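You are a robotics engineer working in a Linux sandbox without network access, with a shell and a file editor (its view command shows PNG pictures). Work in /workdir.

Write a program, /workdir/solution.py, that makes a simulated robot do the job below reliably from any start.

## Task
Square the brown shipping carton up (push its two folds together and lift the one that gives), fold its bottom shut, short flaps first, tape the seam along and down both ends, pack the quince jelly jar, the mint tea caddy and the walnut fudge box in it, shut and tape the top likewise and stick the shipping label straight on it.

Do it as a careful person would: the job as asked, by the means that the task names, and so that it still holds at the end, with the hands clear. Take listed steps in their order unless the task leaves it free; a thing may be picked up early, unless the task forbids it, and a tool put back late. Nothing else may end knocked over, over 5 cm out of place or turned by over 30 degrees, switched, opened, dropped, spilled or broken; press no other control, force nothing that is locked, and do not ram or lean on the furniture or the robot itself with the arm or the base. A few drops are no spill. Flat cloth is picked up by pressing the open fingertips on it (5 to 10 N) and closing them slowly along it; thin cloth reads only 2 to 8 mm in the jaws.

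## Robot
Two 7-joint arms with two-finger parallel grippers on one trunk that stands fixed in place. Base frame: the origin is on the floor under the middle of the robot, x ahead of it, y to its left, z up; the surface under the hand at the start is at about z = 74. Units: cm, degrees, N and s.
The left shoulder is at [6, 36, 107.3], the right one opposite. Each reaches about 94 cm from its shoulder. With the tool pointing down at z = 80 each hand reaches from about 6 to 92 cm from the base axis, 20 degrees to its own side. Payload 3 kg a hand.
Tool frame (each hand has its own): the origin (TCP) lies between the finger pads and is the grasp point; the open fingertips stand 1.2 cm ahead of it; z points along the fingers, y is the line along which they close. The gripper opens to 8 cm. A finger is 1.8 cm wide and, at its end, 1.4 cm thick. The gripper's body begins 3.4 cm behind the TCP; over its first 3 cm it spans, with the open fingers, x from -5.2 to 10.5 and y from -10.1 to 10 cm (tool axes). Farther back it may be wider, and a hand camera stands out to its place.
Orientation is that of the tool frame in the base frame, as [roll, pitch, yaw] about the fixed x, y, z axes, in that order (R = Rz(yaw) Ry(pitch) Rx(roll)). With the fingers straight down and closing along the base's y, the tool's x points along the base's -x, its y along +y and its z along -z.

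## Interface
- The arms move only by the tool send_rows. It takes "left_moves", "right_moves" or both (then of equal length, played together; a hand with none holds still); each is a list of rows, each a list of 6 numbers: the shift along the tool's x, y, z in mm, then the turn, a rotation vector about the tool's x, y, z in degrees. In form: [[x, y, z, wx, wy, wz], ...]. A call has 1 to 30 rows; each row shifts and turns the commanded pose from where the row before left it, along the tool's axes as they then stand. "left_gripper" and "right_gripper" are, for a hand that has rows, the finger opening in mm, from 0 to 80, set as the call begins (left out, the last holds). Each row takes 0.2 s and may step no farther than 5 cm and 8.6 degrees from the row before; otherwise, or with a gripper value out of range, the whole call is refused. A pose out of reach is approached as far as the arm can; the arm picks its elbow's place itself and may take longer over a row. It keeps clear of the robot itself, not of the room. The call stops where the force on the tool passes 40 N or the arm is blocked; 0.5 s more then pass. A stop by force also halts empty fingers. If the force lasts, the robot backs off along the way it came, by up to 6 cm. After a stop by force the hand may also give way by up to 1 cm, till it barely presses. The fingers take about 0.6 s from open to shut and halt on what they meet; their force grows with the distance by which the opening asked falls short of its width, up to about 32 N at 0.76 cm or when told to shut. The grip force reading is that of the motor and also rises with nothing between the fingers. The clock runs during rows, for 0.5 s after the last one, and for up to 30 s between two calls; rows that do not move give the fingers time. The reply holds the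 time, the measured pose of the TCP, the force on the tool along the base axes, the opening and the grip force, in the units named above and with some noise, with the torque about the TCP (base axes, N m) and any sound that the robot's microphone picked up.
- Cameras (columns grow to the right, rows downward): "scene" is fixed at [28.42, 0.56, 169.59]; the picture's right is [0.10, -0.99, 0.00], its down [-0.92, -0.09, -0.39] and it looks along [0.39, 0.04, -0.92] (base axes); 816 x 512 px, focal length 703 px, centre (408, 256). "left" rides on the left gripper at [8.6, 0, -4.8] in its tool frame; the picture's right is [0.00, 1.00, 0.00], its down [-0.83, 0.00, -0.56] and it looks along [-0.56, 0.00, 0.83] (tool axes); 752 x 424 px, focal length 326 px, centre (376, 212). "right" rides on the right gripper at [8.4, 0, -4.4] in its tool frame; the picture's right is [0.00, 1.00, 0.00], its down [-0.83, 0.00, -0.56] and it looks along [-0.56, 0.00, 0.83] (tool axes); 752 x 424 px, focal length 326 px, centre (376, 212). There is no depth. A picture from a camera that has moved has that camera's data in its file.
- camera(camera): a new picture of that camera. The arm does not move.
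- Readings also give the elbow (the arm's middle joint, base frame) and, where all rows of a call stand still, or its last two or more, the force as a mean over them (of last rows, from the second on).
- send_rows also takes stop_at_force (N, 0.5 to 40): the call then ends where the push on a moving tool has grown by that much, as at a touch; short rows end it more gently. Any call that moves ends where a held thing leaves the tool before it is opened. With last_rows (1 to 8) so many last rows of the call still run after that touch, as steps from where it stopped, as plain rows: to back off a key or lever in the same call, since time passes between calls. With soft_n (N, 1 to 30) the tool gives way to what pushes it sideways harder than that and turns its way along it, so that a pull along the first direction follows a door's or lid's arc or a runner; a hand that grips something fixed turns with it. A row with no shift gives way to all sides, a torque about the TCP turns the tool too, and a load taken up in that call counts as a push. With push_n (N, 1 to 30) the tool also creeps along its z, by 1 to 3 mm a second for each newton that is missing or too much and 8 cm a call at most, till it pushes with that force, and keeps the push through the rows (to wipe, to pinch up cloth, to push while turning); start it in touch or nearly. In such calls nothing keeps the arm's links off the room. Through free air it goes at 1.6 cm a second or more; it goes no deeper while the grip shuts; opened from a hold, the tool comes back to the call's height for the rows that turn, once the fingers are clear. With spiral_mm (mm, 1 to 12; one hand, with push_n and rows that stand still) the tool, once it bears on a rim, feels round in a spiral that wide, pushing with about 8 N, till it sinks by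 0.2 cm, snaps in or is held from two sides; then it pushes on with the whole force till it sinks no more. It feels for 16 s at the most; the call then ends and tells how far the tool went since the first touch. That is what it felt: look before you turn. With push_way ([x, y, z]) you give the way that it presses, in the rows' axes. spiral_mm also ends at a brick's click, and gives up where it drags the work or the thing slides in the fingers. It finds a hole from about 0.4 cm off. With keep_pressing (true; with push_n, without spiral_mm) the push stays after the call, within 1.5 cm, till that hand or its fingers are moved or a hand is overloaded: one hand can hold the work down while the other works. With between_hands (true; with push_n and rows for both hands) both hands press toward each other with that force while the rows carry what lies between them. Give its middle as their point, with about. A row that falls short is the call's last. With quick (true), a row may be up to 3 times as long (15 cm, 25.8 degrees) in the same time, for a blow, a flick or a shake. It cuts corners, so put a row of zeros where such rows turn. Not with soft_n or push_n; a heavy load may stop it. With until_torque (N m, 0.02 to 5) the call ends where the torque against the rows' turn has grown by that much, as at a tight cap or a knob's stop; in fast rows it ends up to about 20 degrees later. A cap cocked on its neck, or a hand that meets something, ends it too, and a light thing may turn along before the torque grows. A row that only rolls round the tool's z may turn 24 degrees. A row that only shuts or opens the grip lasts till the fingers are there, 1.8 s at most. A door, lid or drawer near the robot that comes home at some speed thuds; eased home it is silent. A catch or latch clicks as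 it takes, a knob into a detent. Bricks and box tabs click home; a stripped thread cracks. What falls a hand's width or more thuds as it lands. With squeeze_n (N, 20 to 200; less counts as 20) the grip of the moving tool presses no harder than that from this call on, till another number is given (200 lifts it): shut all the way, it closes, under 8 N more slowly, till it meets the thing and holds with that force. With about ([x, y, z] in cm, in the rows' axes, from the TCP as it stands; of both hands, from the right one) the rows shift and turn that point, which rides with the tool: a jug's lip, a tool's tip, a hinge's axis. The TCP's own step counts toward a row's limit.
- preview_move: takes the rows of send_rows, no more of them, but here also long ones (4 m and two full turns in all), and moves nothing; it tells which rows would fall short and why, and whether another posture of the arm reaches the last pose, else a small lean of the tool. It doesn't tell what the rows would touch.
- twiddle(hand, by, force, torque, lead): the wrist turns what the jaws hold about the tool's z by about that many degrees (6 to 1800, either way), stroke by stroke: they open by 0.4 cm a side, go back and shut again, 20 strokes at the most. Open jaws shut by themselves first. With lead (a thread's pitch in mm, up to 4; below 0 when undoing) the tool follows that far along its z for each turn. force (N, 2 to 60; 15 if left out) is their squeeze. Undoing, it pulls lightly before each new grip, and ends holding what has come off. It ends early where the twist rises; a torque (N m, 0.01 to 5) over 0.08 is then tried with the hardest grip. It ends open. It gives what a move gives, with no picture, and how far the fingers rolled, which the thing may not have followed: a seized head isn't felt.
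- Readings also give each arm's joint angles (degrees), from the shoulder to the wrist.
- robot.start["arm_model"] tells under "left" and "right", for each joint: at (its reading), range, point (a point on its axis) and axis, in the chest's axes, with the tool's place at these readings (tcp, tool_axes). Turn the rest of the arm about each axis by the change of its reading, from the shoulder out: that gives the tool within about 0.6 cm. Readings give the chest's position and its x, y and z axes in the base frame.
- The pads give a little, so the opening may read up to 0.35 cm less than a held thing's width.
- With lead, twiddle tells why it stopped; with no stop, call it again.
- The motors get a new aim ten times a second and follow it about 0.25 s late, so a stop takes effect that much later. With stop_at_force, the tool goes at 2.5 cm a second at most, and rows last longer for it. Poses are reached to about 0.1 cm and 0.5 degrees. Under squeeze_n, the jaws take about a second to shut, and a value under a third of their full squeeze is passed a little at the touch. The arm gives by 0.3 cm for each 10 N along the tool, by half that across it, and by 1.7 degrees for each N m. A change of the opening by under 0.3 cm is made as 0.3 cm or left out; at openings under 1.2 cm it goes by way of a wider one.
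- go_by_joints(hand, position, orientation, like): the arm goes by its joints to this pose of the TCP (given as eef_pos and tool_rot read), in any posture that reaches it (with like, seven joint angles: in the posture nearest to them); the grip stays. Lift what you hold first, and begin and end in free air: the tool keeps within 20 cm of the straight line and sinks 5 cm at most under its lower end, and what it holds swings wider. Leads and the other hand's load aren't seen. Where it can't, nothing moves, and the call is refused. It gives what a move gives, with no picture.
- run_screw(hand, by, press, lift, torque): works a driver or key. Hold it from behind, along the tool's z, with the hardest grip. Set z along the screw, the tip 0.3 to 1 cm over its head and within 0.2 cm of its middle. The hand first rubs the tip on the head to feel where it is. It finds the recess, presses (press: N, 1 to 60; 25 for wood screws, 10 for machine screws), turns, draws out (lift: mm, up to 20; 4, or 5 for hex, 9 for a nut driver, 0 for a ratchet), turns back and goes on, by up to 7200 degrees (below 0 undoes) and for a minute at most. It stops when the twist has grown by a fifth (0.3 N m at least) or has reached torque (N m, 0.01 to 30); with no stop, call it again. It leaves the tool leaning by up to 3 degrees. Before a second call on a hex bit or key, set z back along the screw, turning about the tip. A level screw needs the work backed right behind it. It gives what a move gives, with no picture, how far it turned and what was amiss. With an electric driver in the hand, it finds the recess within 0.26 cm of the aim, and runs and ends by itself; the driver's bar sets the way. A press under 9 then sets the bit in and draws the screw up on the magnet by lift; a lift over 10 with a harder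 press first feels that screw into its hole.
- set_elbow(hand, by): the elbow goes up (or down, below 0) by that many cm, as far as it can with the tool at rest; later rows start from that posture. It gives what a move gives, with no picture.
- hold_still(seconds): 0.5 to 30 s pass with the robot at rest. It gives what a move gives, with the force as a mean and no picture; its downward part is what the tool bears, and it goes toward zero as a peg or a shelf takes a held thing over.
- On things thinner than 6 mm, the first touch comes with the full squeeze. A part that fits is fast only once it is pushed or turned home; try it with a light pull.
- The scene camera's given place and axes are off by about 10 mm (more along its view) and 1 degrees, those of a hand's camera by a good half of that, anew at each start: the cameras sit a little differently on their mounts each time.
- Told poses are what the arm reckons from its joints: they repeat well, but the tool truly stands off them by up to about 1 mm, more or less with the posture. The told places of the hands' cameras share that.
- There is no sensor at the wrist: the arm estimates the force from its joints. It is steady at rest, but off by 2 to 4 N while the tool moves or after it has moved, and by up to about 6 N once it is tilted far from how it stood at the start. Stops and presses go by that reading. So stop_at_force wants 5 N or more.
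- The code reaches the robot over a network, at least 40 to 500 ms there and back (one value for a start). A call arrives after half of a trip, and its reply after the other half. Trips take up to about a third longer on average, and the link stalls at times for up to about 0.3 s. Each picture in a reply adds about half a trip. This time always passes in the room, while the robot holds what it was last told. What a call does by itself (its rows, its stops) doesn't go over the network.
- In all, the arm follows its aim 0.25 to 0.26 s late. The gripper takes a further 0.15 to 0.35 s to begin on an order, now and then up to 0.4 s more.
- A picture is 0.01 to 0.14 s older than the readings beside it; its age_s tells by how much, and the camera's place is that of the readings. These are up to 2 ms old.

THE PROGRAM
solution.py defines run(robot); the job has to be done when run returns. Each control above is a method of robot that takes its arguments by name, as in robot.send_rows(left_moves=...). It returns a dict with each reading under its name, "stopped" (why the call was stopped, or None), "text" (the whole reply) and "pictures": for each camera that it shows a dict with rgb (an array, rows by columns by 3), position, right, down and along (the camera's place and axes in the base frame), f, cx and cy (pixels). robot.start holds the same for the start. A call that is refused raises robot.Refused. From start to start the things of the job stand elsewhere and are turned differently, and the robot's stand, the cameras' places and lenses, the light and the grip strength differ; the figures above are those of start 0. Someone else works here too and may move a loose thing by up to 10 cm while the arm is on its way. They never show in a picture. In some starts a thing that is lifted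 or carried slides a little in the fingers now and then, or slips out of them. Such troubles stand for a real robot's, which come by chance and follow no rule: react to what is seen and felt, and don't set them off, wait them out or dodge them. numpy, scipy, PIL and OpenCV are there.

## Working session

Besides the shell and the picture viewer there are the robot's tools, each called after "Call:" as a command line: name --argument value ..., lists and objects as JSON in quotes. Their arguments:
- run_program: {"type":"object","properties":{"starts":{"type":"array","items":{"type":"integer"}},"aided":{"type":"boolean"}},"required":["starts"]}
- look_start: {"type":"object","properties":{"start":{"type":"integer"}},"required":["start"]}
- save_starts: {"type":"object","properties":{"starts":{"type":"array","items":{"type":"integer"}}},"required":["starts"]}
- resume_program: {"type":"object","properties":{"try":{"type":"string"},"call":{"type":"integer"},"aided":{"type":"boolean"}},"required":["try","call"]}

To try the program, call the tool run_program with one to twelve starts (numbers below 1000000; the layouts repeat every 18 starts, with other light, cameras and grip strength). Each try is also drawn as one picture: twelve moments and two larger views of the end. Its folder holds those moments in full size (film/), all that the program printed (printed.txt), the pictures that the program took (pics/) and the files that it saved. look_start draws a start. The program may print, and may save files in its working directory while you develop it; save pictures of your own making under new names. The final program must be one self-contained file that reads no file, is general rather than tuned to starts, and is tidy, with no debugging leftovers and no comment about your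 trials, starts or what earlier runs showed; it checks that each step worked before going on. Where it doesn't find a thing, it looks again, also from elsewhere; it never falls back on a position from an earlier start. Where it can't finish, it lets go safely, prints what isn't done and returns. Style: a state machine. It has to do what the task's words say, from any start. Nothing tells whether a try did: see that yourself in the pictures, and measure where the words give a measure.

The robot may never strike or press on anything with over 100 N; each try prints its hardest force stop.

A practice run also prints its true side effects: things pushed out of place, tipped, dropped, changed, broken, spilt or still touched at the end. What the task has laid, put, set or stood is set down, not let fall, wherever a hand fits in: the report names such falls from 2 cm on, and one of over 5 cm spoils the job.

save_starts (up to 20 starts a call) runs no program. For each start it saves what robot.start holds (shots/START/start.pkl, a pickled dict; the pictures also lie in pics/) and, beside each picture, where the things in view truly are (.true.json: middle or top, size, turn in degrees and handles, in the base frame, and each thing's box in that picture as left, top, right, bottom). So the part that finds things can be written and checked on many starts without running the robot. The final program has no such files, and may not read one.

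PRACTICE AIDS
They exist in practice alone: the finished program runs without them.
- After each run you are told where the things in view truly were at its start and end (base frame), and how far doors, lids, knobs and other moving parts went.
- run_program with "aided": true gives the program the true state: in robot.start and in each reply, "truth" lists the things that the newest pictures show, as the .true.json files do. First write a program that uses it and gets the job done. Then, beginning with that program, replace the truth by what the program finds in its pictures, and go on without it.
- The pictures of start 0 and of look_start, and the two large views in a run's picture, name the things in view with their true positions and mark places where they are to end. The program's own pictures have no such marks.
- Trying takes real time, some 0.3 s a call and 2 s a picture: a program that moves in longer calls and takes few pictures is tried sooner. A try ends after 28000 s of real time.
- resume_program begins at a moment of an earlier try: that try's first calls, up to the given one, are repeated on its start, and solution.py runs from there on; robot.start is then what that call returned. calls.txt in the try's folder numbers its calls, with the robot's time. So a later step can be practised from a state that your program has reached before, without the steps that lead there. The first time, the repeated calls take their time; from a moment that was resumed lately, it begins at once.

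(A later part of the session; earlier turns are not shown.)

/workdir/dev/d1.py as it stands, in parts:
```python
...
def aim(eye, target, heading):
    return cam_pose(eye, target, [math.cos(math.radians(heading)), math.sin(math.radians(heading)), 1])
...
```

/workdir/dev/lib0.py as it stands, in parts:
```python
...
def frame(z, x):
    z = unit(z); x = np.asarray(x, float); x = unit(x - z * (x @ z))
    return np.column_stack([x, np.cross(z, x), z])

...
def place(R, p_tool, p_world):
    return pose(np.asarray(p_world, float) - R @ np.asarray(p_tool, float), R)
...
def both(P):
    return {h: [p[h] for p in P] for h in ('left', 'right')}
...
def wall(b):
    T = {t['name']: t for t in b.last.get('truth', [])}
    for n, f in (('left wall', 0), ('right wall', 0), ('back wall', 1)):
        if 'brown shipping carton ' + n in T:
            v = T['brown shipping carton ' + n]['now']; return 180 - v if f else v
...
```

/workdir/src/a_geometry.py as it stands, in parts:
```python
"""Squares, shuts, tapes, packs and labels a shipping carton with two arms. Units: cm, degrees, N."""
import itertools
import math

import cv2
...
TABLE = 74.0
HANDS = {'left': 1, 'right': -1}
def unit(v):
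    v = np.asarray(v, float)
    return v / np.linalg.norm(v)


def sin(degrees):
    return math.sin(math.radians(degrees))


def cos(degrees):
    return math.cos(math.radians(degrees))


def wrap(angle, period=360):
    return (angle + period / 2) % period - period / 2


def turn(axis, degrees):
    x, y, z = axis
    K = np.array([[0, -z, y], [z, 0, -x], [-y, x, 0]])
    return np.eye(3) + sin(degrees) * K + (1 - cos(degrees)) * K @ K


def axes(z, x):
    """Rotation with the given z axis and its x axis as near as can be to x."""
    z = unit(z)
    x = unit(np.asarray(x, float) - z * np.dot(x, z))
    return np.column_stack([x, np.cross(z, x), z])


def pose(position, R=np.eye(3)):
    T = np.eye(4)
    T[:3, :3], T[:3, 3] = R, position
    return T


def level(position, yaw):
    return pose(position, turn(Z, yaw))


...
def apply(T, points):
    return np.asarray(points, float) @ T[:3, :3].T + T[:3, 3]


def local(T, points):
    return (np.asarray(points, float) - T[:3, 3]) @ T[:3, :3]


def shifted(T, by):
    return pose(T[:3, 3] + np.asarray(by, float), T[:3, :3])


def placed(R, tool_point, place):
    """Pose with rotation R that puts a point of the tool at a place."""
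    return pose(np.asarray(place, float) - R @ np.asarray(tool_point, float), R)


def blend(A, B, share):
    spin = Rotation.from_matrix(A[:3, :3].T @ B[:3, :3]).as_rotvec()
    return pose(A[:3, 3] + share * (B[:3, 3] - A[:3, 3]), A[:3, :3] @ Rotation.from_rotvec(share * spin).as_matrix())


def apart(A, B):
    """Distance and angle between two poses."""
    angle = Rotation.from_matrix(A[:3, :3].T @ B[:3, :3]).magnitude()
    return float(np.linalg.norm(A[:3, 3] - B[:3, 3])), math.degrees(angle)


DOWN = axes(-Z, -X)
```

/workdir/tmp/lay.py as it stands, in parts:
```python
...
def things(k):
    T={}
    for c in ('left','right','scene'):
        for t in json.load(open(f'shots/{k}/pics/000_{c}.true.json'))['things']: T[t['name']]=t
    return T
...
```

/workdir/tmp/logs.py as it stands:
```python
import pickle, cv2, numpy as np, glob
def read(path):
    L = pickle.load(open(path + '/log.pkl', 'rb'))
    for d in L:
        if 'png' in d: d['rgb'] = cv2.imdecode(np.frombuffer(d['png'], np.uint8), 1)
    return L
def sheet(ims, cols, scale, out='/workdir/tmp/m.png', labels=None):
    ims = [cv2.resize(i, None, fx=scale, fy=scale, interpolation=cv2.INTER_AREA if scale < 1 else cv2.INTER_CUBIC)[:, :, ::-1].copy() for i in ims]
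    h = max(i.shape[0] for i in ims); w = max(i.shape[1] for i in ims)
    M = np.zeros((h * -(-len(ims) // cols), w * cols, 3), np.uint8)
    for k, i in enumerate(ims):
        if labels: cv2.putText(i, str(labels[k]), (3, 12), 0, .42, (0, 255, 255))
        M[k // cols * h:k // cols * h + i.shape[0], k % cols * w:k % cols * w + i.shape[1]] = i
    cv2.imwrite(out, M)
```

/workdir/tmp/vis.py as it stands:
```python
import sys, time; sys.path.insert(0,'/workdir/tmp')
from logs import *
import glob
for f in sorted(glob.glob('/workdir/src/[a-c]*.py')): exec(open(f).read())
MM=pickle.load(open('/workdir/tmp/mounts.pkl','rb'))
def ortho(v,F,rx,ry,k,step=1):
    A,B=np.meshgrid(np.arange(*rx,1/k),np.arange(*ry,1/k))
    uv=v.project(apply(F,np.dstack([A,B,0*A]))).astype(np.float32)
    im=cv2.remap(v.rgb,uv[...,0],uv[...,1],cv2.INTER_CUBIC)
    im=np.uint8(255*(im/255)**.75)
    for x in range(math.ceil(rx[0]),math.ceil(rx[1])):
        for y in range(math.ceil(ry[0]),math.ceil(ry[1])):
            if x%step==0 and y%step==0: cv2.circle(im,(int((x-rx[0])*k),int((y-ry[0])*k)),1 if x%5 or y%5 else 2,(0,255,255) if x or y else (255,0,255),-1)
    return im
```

```bash
cd /workdir; for r in 041 044 045 046 047 048 049 050 051; do echo "## $r $(tail -n +2 runs/${r}_start0/solution.py | grep -c .)"; grep -E "heard|half|clamped|snap|lean|down|away|back|^up" runs/${r}_start0/printed.txt | sed 's/C\[.*FL/FL/; s/ w 2.2.//' | cut -c1-130 | tail -12; done
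```

```text
## 041 216
up 2 FL -1.2,2.2,6.1 |roller 72.3,3.0,88.5 F 4.0,1.8,-5.4 Ty -0.61 heard: rip
up 5 FL -1.3,2.4,6.0 |roller 72.3,3.0,91.6 F 4.1,1.2,-2.8 Ty -0.55
corner 10 6.1 FL 0.3,0.9,5.1 |roller 69.3,3.1,93.0 F 3.3,0.8,6.6 Ty 0.30 heard: snap, rip
top 7 FL -0.4,2.5,5.5 |roller 66.3,3.0,92.9 F 4.5,-0.6,5.7 Ty 0.29 heard: rip
top 3 FL -0.3,2.1,5.5 |roller 62.4,3.1,92.9 F 2.6,-0.3,5.4 Ty 0.36 heard: rip
top -1 FL -0.4,2.1,5.5 |roller 58.3,3.1,92.9 F 4.7,0.7,2.1 Ty 0.35 heard: rip
## 044 235
corner 11.2 6.7 FL -1.1,1.6,14.9 |roller 70.4,3.0,93.6 F 4.9,0.4,2.0 Ty -0.37 w 2.31 heard: rip
top FL -1.5,2.0,15.1 |roller 59.7,3.0,94.3 F 2.6,2.7,-3.3 Ty 0.18 heard: rip, snap
top -3 FL -0.1,-0.2,0.2 |roller 56.2,3.3,93.5 F 5.9,1.1,20.4 Ty 0.94 w 2.38 heard: rip, rip
top -7 FL -0.5,-0.3,-0.1 |roller 52.4,3.5,93.9 F 2.9,0.9,32.9 Ty 0.58 heard: rip, rip
down 3 FL 1.4,3.6,14.3 |roller 47.6,3.1,89.2 F -2.4,1.5,-1.3 Ty 0.84 w 2.31
down 1 FL 1.1,3.9,14.5 |roller 47.6,3.2,87.3 F -1.3,2.0,-1.6 Ty 1.01 w 2.31
down -1.5 FL 1.6,3.8,14.3 |roller 47.6,3.0,84.9 F -2.7,0.3,-1.2 Ty 0.79 w 2.31
## 045 252
land FL -1.8,2.4,0.3 |roller 67.9,2.9,93.9 F 1.8,-0.8,2.3 Ty 0.21 heard: rip
top FL -0.8,2.3,-0.4 |roller 64.7,2.9,93.9 F 4.5,1.4,2.7 Ty 0.39 heard: rip
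top FL -1.4,2.0,0.0 |roller 61.5,2.9,93.9 F 4.6,1.0,4.4 Ty 0.39 heard: rip
top FL -0.8,1.9,-0.7 |roller 58.3,2.9,93.9 F 3.5,1.1,5.3 Ty 0.32 heard: rip
top FL -0.2,1.0,0.1 |roller 55.0,2.9,93.8 F 4.7,0.7,5.6 Ty 0.34 heard: rip
top FL 0.3,0.8,-0.1 |roller 51.8,2.8,93.8 F 4.3,3.6,3.8 Ty 0.42 heard: rip
top FL -0.1,0.6,-0.2 |roller 48.5,2.8,93.8 F 2.3,2.2,4.8 Ty 0.49 heard: rip
Traceback (most recent call last):
## 046 246
down FL 2.6,-0.5,9.8 |roller 48.5,2.3,87.7 F -4.7,0.3,-1.0 Ty 0.81 heard: rip
down FL 3.9,0.0,10.0 |roller 48.6,2.3,86.3 F -8.1,1.6,-2.0 Ty 0.80
down FL 4.3,-0.2,9.4 |roller 48.6,2.3,85.0 F -6.1,0.0,-0.8 Ty 0.90
lean 70 FL 4.0,0.1,9.6 |roller 48.6,2.3,84.9 F -4.4,1.4,-2.8 Ty 0.91
lean 60 FL 3.3,0.2,9.9 |roller 48.7,2.2,85.1 F -3.6,2.3,-2.5 Ty 0.80
lean 50 FL 2.4,0.3,10.3 |roller 48.8,2.2,85.1 F -0.4,1.6,-2.5 Ty 0.59
lean 42 FL 3.0,0.1,10.0 |roller 48.7,2.3,85.2 F -5.7,-0.5,0.3 Ty 0.71
lean 36 FL 5.4,-0.3,9.2 |roller 48.4,2.4,85.4 F -10.9,1.7,4.6 Ty 0.90
away 1 FL 2.5,0.8,10.5 |roller 48.0,2.2,85.3 F 1.7,1.7,-2.5 Ty 0.35
away 2 FL 1.2,1.2,11.2 |roller 47.0,2.2,85.3 F 3.7,2.0,-0.7 Ty 0.24
away 4 FL 1.7,0.8,10.3 |roller 45.0,2.1,85.2 F 2.2,2.6,-3.0 Ty 0.15
away 7 FL 0.7,0.7,10.2 |roller 42.0,2.1,85.2 F 1.8,1.6,-4.1 Ty 0.27
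## 047 241
## 048 274
## 049 270
## 050 289
back 
away 0 
away 1 
away 2 heard: snap
away 3 
## 051 290
back  [-14.6, 15.9, 49.9, 159.7, 121.9, 74.5, -78.2]
up  [-8.4, -26.6, 47.2, 163.3, 128.4, 83.7, -21.7]
up heard: snap [-17.6, -5.7, 41.5, 133.0, 107.6, 74.7, 28.3]
half 8.072028263790942
clamped C[60.9,10.1,87.0] y-180 t91 W 89,90,89 B 90,90,90,90 T -,0,1,0 F -3.6,6.5,-5.1 | 4.0,-1.4,5.0
down C[60.7,9.9,85.9] y8 t89 W 89,90,89 B -,-,90,90 T 0,0,1,0 F -0.9,4.4,0.1 | 1.9,-3.4,5.3
```

```bash
cd /workdir; cat > tmp/a.py <<'E'
exec(open('/workdir/tmp/vis.py').read())
L=read('runs/066_start0')
v=[d for d in L if d['tag']=='cal2' and d['cam']=='right'][0]
im=v['rgb'][::-1,::-1]
sheet([im[0:260,150:600]],1,2.2)
E
python3 tmp/a.py; ls runs/061_start0/pics runs/061_start0/film | head -30
```

```text
runs/061_start0/film:
00_808s.png
01_808s.png
02_809s.png
03_809s.png
04_855s.png
05_855s.png
06_901s.png
07_901s.png
08_901s.png
09_901s.png
10_901s.png
11_901s.png

runs/061_start0/pics:
551_scene.json
551_scene.png
589_scene.json
589_scene.png
```

View /workdir/tmp/m.png

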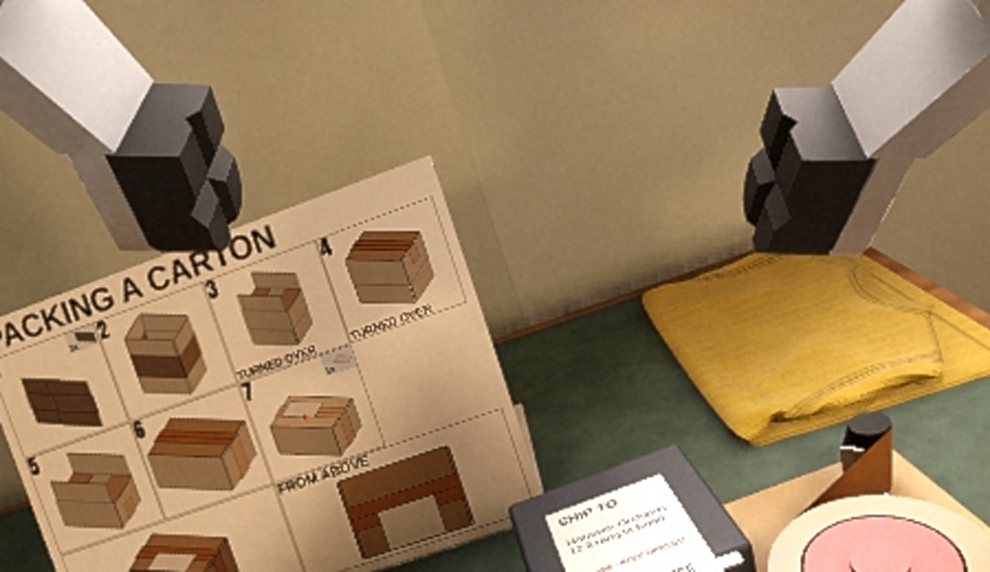

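```bash
cd /workdir; python3 - <<'E'
s=open('src/a_geometry.py').read()
s=s.replace("import itertools\nimport math\n","import collections\nimport copy\nimport itertools\nimport math\nimport re\n")
s=s.replace("def placed(R,","def lifted(T, height):\n    return pose([T[0, 3], T[1, 3], height], T[:3, :3])\n\n\ndef placed(R,")
s=s.replace("DOWN = axes(-Z, -X)","def both(make):\n    \"\"\"What make gives for each side (1 is left), by hand.\"\"\"\n    return {hand: make(side) for hand, side in HANDS.items()}\n\n\nDOWN = axes(-Z, -X)")
open('src/a_geometry.py','w').write(s)
E
cat > src/c_models.py <<'E'


# ---------------------------------------------------------------- the things of the job

LENGTH, WIDTH, CARD, FLAP = 11., 7.5, .35, 7.6   # half inner length, half inner width, thickness, flap depth
SHORT_HINGE, LONG_HINGE, LID = 4.7, 5.1, 5.3     # heights over the middle of the walls
BOARD = 1.2
GIFTS = {'jar': 7.1, 'caddy': 7.5, 'fudge': 4.}  # heights, in the order of packing
LABEL = np.array([5.7, 3.8, 8.7])                # half length, half width, height on the feeder

# Room that each thing takes up, as ranges of x, y and z in its own frame, whose origin is on the table.
BULK = {
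    'mailing board': [((-13.75, 13.75), (-16.5, 16.5), (0, BOARD))],
    'gift board': [((-14.5, 14.5), (-5, 5), (0, BOARD))],
    'label': [((-3.3, 8.5), (-6, 6), (0, 8.7)), ((-5.7, 0), (-3.8, 3.8), (8, 8.8))],
    'gun': [((-15.3, 0), (-2.7, -.7), (0, 5.6)), ((-1.7, 9.3), (-2, 4), (0, 7)), ((1, 6.6), (-4.6, 6.5), (0, 7)),
            ((9, 15.4), (-6.3, 0), (0, 7))],
    'jar': [((-2.7, 2.7), (-2.7, 2.7), (0, 8.3))],
    'caddy': [((-2.6, 2.6), (-2.6, 2.6), (0, 8.7))],
    'fudge': [((-2.3, 2.3), (-3.75, 3.75), (0, 5.2))],
}


def lattice(*ranges):
    """Points about a centimetre apart that fill a box."""
    return np.array(list(itertools.product(*(np.linspace(a, b, 2 + int((b - a) / 1.3)) for a, b in ranges))))


def hand_points(opening):
    fingers = [lattice((-.9, .9), sorted(side * np.array([opening / 2, opening / 2 + thick])), height)
               for side in (1, -1) for thick, height in ((1.4, (0, 1.2)), (2.6, (-3.4, -1)))]
    return np.vstack(fingers + [lattice((-2.1, 2.9), (-10.1, 10.1), (-6, -3.4)), lattice((-5.2, -2.1), (-3, 3), (-7, -5.5)),
                                lattice((2.9, 10.9), (-2.6, 2.6), (-6, -4.6))])


def clearance(points, things):
    """Least distance from the points to any of the things; below zero inside one."""
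    least = math.inf
    for name, T in things.items():
        p = local(T, points)
        for box in np.array(BULK[name]):
            out = abs(p - box.mean(1)) - np.diff(box)[:, 0] / 2
            least = min(least, (np.linalg.norm(np.maximum(out, 0), axis=1) + np.minimum(out.max(1), 0)).min())
    return least


class Carton:
    """The carton as four walls and eight flaps.

    In its frame, x runs along the seam and z toward the end that is being worked on. That end is up when the
    carton stands and faces the robot when it lies on a short wall. Flaps are listed for that end and then the
    other, each as +x, +y, -x, -y, in degrees folded inward. skew is the angle between the walls.
    """

    def __init__(self, place, yaw, lying, skew=90.):
        self.place, self.yaw, self.lying, self.skew = np.array(place[:2], float), yaw, lying, skew
        self.flaps = np.zeros((2, 4))
        self.taped = [False, False]

    @property
    def foot(self):
        return LID if self.taped[1] else LONG_HINGE + FLAP

    @property
    def T(self):
        if not self.lying:
            return level([*self.place, TABLE + self.foot], self.yaw)
        R = turn(Z, self.yaw) @ turn(Y, -90) @ turn(Z, 90 - self.skew)
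        return pose([*self.place, TABLE + CARD + LENGTH * sin(self.skew)], R)

    def changed(self, **changes):
        other = copy.deepcopy(self)
        vars(other).update(changes)
        return other

    def facing(self, yaw):
        """The standing carton, described from whichever of its two ends brings its yaw nearer to this one."""
        if abs(wrap(self.yaw - yaw)) <= 90:
            return self
        return self.changed(yaw=wrap(self.yaw + 180), flaps=np.roll(self.flaps, 2, 1))

    def grounded(self, T, gap=0):
        """Pose T of the carton, moved up or down to leave this gap to the table."""
        ends = [LID if taped else LONG_HINGE + FLAP for taped in self.taped]
        corners = list(itertools.product((-LENGTH - CARD, LENGTH + CARD), (-WIDTH - CARD, WIDTH + CARD), (ends[0], -ends[1])))
        return shifted(T, Z * (TABLE + gap - apply(T, corners)[:, 2].min()))
E
cat > src/e_arms.py <<'E'


# ---------------------------------------------------------------- arms

class Setback(Exception):
    """A step did not go as planned."""


CAMERA = pose([8.5, 0, -4.6], axes([-.562, 0, .827], Y))
PARK = both(lambda side: pose([52, 31 * side, 113], DOWN))
EASY_JOINTS = both(lambda side: np.array([-side, -16, 5 * side, 130, side, 62, 3 * side], float))


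def sight(eye, target, heading=None):
    """Tool pose that puts the hand's camera at eye, looking at target."""
    along = unit(np.subtract(target, eye))
    ahead = Z if heading is None else [cos(heading), sin(heading), 1]
    return pose(eye, axes(along, np.cross(ahead, along))) @ np.linalg.inv(CAMERA)


def row(A, B):
    spin = Rotation.from_matrix(A[:3, :3].T @ B[:3, :3]).as_rotvec(degrees=True)
    return [*(10 * local(A, B[:3, 3])).tolist(), *spin.tolist()]


class Arms:
    """The robot's controls, in terms of poses in the base frame."""

    def __init__(self, robot):
        self.robot, self.reading, self.sounds = robot, robot.start, []
        self.settle()

    def at(self, hand):
        R = Rotation.from_euler('xyz', self.reading[hand + '_tool_rot'], degrees=True).as_matrix()
        return pose(self.reading[hand + '_eef_pos'], R)

    def force(self, hand):
        return np.array(self.reading[hand + '_ft_force'])

    def width(self, hand):
        return self.reading[hand + '_grip_width']

    def settle(self):
        """Takes the measured poses as the commanded ones, as the robot does after a stop."""
        self.aim = {hand: self.at(hand) for hand in HANDS}

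    def call(self, control, **arguments):
        try:
            self.reading = getattr(self.robot, control)(**arguments)
        except self.robot.Refused as refusal:
            self.settle()
            raise Setback(f'a motion was refused ({refusal})')
        self.sounds += re.findall(r'\w+', ' '.join(re.findall(r'heard:(.*)', self.reading['text'])))
        return self.reading['stopped']

    def wait(self, seconds):
        self.call('hold_still', seconds=seconds)

    def picture(self, hand):
        return self.robot.camera(camera=hand)['pictures'][hand]

    def move(self, left=None, right=None, step=4., spin=8., rest=0, grip=None, **options):
        """Takes the hands through a pose or a list of poses each. Tells whether a touch ended the motion."""
        ways = {hand: np.reshape(way, (-1, 4, 4)) for hand, way in zip(HANDS, (left, right)) if way is not None}
        track = {hand: [self.aim[hand]] for hand in ways}
        for goals in zip(*ways.values()):
            legs = [(poses[-1], goal) for poses, goal in zip(track.values(), goals)]
            count = max(1, math.ceil(np.max([np.divide(apart(*leg), (step, spin)) for leg in legs]) - 1e-6))
            for poses, leg in zip(track.values(), legs):
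                poses += [blend(*leg, k / count) for k in range(1, count + 1)]
        rows = {hand: [row(a, b) for a, b in zip(poses, poses[1:])] + [[0.] * 6] * rest for hand, poses in track.items()}
        if grip is not None:
            options.update({hand + '_gripper': float(min(grip, 80)) for hand in ways})
        for first in range(0, max(map(len, rows.values())), 30):
            stopped = self.call('send_rows', **{hand + '_moves': rows[hand][first:first + 30] for hand in ways}, **options)
            if stopped:
                self.settle()
                if 'stop_at_force' in options and 'changed by' in stopped:
                    return True
                raise Setback(stopped)
            self.aim.update({hand: poses[min(first + 30, len(poses) - 1)] for hand, poses in track.items()})
            if 'push_n' in options:
                self.aim.update({hand: self.at(hand) for hand in ways})
            elif any(np.max(np.divide(apart(self.aim[hand], self.at(hand)), (3.5, 12))) > 1 for hand in ways):
                self.settle()
                raise Setback('a pose was out of reach')
        return False

    def nudge(self, hand, by, **options):
        return self.move(**{hand: shifted(self.aim[hand], by)}, **options)

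    def grip(self, hand, opening, **options):
        """Sets the opening in mm and returns the width between the fingers in cm."""
        self.nudge(hand, [0, 0, 0], grip=opening, rest=5, **options)
        return self.width(hand)

    def stroke(self, hand, by, toward, force, step=.4, lead_in=3):
        """Moves a hand along a surface while it presses toward it."""
        T = self.aim[hand]
        self.move(**{hand: [T] * lead_in + [shifted(T, by)]}, step=step, push_n=force, push_way=(toward @ T[:3, :3]).tolist())

    def jump(self, hand, T, like):
        """Goes to a pose by the joints, into the posture nearest to the given one."""
        angles = Rotation.from_matrix(T[:3, :3]).as_euler('xyz', degrees=True)
        stopped = self.call('go_by_joints', hand=hand, position=T[:3, 3].tolist(), orientation=angles.tolist(),
                            like=[float(q) for q in like])
        self.settle()
        if stopped:
            raise Setback(stopped)

    def twisted(self, hand):
        return abs(self.reading[hand + '_joint angles'] - EASY_JOINTS[hand])[[0, 2, 4]].max() > 55

    def park(self, *hands):
        """Brings hands that are clear of the work to their resting poses, in an untwisted posture."""
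        self.move(**{hand: PARK[hand] for hand in hands}, spin=7, grip=80)
        for hand in hands:
            if abs(self.reading[hand + '_joint angles'] - EASY_JOINTS[hand]).max() > 25:
                self.jump(hand, PARK[hand], EASY_JOINTS[hand])
        self.aim.update({hand: self.at(hand) for hand in hands})
E
```

```text
(no output)
```

```bash
cd /workdir; for r in 025 026 027 028; do echo "## $r"; sed 's/ B .* |L/ |L/' runs/${r}_start0/printed.txt | cut -c1-140 | head -24; done; for r in 053 054; do echo "## $r"; grep -E "raised|over|splayed|shorts|longs" runs/${r}_start0/printed.txt | cut -c1-140; done
```

```text
## 025
STOP stopped in row 16 (right hand): the force on the tool passed its limit at 4
shift C[62.0,20.4,82.5] y-90 t48 W 47,132,47 |L 62.0,28.5,91.9 F -1.0,2.8,0.3 |R 61.0,-3.2,75.3 F 0.9,0.1,-0.5
tilt C[62.3,21.3,82.8] y-90 t51 W 53,126,53 |L 62.2,28.9,92.6 F -0.3,12.1,12.3 |R 61.6,-2.1,75.6 F -1.5,-13.0,-0.2
arc 60 C[62.6,20.3,83.8] y-91 t60 W 62,117,62 |L 62.7,26.6,94.5 F -2.6,6.8,7.2 |R 61.5,-1.7,75.7 F 1.5,-6.9,-1.8
arc 70 C[62.6,18.6,84.6] y-91 t70 W 73,106,73 |L 62.6,23.0,96.1 F -2.0,4.4,8.5 |R 61.5,-1.7,75.7 F 1.8,-6.1,-2.0
arc 78 C[62.6,17.6,85.1] y-91 t79 W 81,98,81 |L 62.7,20.3,97.0 F -1.5,5.7,7.6 |R 61.6,-1.7,75.6 F 2.0,-6.8,-2.8
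arc 85 C[62.7,17.1,85.3] y-91 t87 W 89,91,89 |L 62.7,18.3,97.4 F -1.6,3.9,9.1 |R 61.5,-1.6,75.6 F 2.3,-4.9,-2.8
STOP stopped in row 4 (left hand): the force on the tool passed its limit at 49 
slide C[62.8,17.0,85.3] y-91 t88 W 88,91,88 |L 62.8,18.1,97.4 F -1.5,2.3,4.4 |R 61.6,-1.7,75.6 F 0.9,-0.3,-1.8
down C[62.8,17.0,85.3] y-91 t88 W 88,91,88 |L 62.8,18.1,97.5 F -0.1,1.7,1.7 |R 61.6,-1.7,75.6 F 0.2,0.1,-1.0
press C[62.8,17.0,85.3] y-91 t88 W 88,91,88 |L 62.8,18.1,97.4 F -0.9,2.5,7.5 |R 61.6,-1.7,75.6 F 0.5,0.6,-1.0
right off C[62.8,17.0,85.3] y-91 t88 W 88,91,88 |L 62.8,18.1,97.4 F -1.2,2.1,7.8 |R 61.5,-4.7,76.6 F 1.0,0.9,0.4
right away C[62.8,17.0,85.3] y-91 t88 W 88,91,88 |L 62.8,18.1,97.4 F -1.7,1.7,7.4 |R 52.1,-33.6,107.6 F 1.9,1.9,-0.2
over 95 C[62.8,15.7,85.3] y90 t95 W 95,85,95 |L 62.8,15.5,97.4 F -2.5,0.6,9.6 |R 52.1,-33.5,107.5 F 2.4,2.0,0.0
over 105 C[62.7,13.7,85.0] y89 t106 W 105,74,105 |L 62.7,11.4,96.7 F -3.6,-0.7,9.4 |R 52.1,-33.5,107.5 F 2.5,2.0,0.2
over 115 C[62.8,12.4,84.2] y90 t118 W 117,62,117 |L 62.8,8.0,95.1 F -1.0,-0.5,4.1 |R 52.1,-33.5,107.5 F 2.1,1.3,0.6
over 125 C[62.8,10.7,83.2] y90 t128 W 127,52,127 |L 62.8,4.6,93.0 F -0.3,0.1,0.4 |R 52.1,-33.5,107.5 F 1.8,1.2,0.1
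over 135 C[62.8,9.1,82.8] y90 t140 W 135,45,135 |L 62.8,1.4,91.1 F -1.3,-0.2,10.6 |R 52.1,-33.5,107.5 F 1.6,2.1,0.0
back 125 C[62.8,10.8,83.4] y90 t128 W -,53,126 |L 62.8,4.8,93.3 F -0.9,0.3,-0.4 |R 52.1,-33.5,107.5 F 1.8,2.2,-0.4
back 115 C[62.8,12.5,84.3] y90 t117 W -,63,117 |L 62.8,8.2,95.3 F -0.6,1.3,0.7 |R 52.1,-33.5,107.5 F 2.6,1.5,-0.8
back 105 C[62.8,14.4,84.9] y90 t107 W -,72,107 |L 62.8,11.8,96.7 F -0.6,0.9,-1.0 |R 52.1,-33.5,107.5 F 2.0,1.1,-0.4
back 95 C[62.8,16.3,85.3] y90 t97 W -,83,97 |L 62.7,15.7,97.3 F -1.0,0.1,1.2 |R 52.1,-33.5,107.5 F 1.6,1.2,0.1
back 88 C[62.8,17.6,85.4] y-132 t90 W -,90,89 |L 62.8,18.4,97.5 F -1.6,-0.5,2.0 |R 52.1,-33.5,107.5 F 1.7,1.0,0.0
free C[62.8,19.9,85.1] y-90 t78 W -,102,78 |L 52.0,33.0,108.0 F 0.1,0.1,-0.3 |R 52.1,-33.5,107.5 F 1.5,0.2,-0.3
## 026
held C[62.8,9.1,82.8] y90 t140 W 135,45,135 |L 62.8,1.4,91.2 F -0.5,-0.1,10.3 |R 52.1,-33.5,107.5 F 1.4,2.1,0.0
free C[62.8,19.1,85.4] y89 t92 W -,88,91 |L 51.9,33.1,107.7 F -0.8,0.8,0.4 |R 52.1,-33.0,108.1 F 2.1,4.0,-0.3
later C[62.8,19.1,85.4] y89 t92 W -,88,91 |L 51.9,33.1,107.6 F -1.0,0.4,0.5 |R 52.1,-33.1,108.1 F 2.4,4.3,-0.7
## 027
squeeze C[62.7,19.1,85.4] y90 t91 W 90,89,90 |L 62.9,20.8,86.4 F -1.3,19.5,-2.2 |R 62.8,2.1,86.2 F 0.5,-15.3,2.8
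lift C[62.7,19.1,85.4] y90 t91 W 90,89,90 |L 62.9,20.8,88.4 F -1.1,18.5,-2.0 |R 62.8,2.1,88.2 F -0.9,-13.8,0.3
## 028
press C[62.8,19.1,85.4] y89 t91 W 91,88,91 |L 49.9,42.0,108.1 F -1.9,0.8,0.2 |R 62.6,11.4,97.9 F -1.4,2.3,8.8
drag C[63.8,19.2,85.7] y167 t91 W 91,89,91 |L 49.9,42.0,108.1 F -2.0,0.7,0.2 |R 64.4,11.5,98.3 F -4.1,1.9,14.0
back C[62.8,19.1,85.4] y89 t91 W 91,88,91 |L 49.9,42.0,108.1 F -2.0,0.9,0.2 |R 62.6,11.3,98.0 F 1.7,-0.9,8.3
squeeze C[62.9,19.2,85.4] y90 t91 W 90,89,90 |L 62.9,20.7,87.5 F -2.9,16.9,-2.9 |R 63.0,2.3,87.5 F -0.2,-15.8,4.7
x C[64.9,19.2,85.4] y90 t91 W 90,89,90 |L 64.8,20.7,87.5 F -3.4,16.7,-3.9 |R 65.0,2.3,87.6 F 0.8,-14.9,3.9
lift C[64.9,19.2,87.2] y92 t91 W 90,89,90 |L 64.9,20.6,89.4 F -2.8,17.1,-4.5 |R 65.0,2.2,89.3 F 1.2,-13.1,-0.3
down C[63.0,19.2,85.4] y85 t91 W 91,89,91 |L 63.0,20.6,87.5 F -1.4,17.3,-2.0 |R 63.1,2.2,87.5 F 4.3,-14.6,7.2
level C[62.9,19.2,85.4] y90 t91 W 90,89,90 |L 62.9,20.6,87.3 F -1.6,17.2,0.7 |R 63.0,2.4,87.3 F 1.6,-12.9,3.7
lift C[62.9,19.1,87.2] y-108 t90 W 89,90,89 |L 62.8,20.5,89.1 F -3.2,17.9,-4.4 |R 63.0,2.3,89.1 F 2.4,-14.3,-1.2
between C[62.8,19.1,87.2] y-107 t90 W 89,90,89 |L 62.8,20.6,89.1 F -3.1,13.6,-5.1 |R 62.9,2.3,89.1 F 3.1,-10.0,-0.7
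t: 128.8
left_eef_pos: [62.83, 20.56, 89.09]
left_tool_rot: [162.6, -89.6, -72.3]
left_ft_force: [-3.1, 13.6, -5.1]
left_mean force: [-3.19, 13.78, -5.22]
left_wrist_torque: [-0.22, 0.34, -0.3]
left_grip_width: 5.02
left_gripper_force: 0.4
left_joint angles: [8.4, 41.1, -15.7, 110.6, 91.9, 100.2, 29.4]
left_elbow: [32.81, 34.32, 125.9]
right_eef_pos: [62.89, 2.33, 89.09]
right_tool_rot: [-171.6, -
## 053
over C[59.0,10.7,79.2] y0 t90 W 89,90,89 B -,89,90,90 T 0,0,17,17 F -2.0,2.0,-0.6 | 0.8,-1.3,-0.4
raised C[59.0,10.7,79.2] y0 t90 W -,90,89 B -,-,-,- T 0,0,-1,-1 F -0.6,0.0,-0.3 | 0.7,2.6,-1.1
## 054
shorts C[51.7,2.7,79.2] y90 t90 W 89,-,89 B -,89,-,- T 84,58,-1,-1 F -0.3,0.6,-0.7 | 1.2,2.3,0.7
longs C[59.2,-4.5,79.2] y-180 t90 W 89,90,- B -,-,-,- T 86,85,40,38 F 0.6,-0.1,-0.8 | 0.0,2.8,1.0
```

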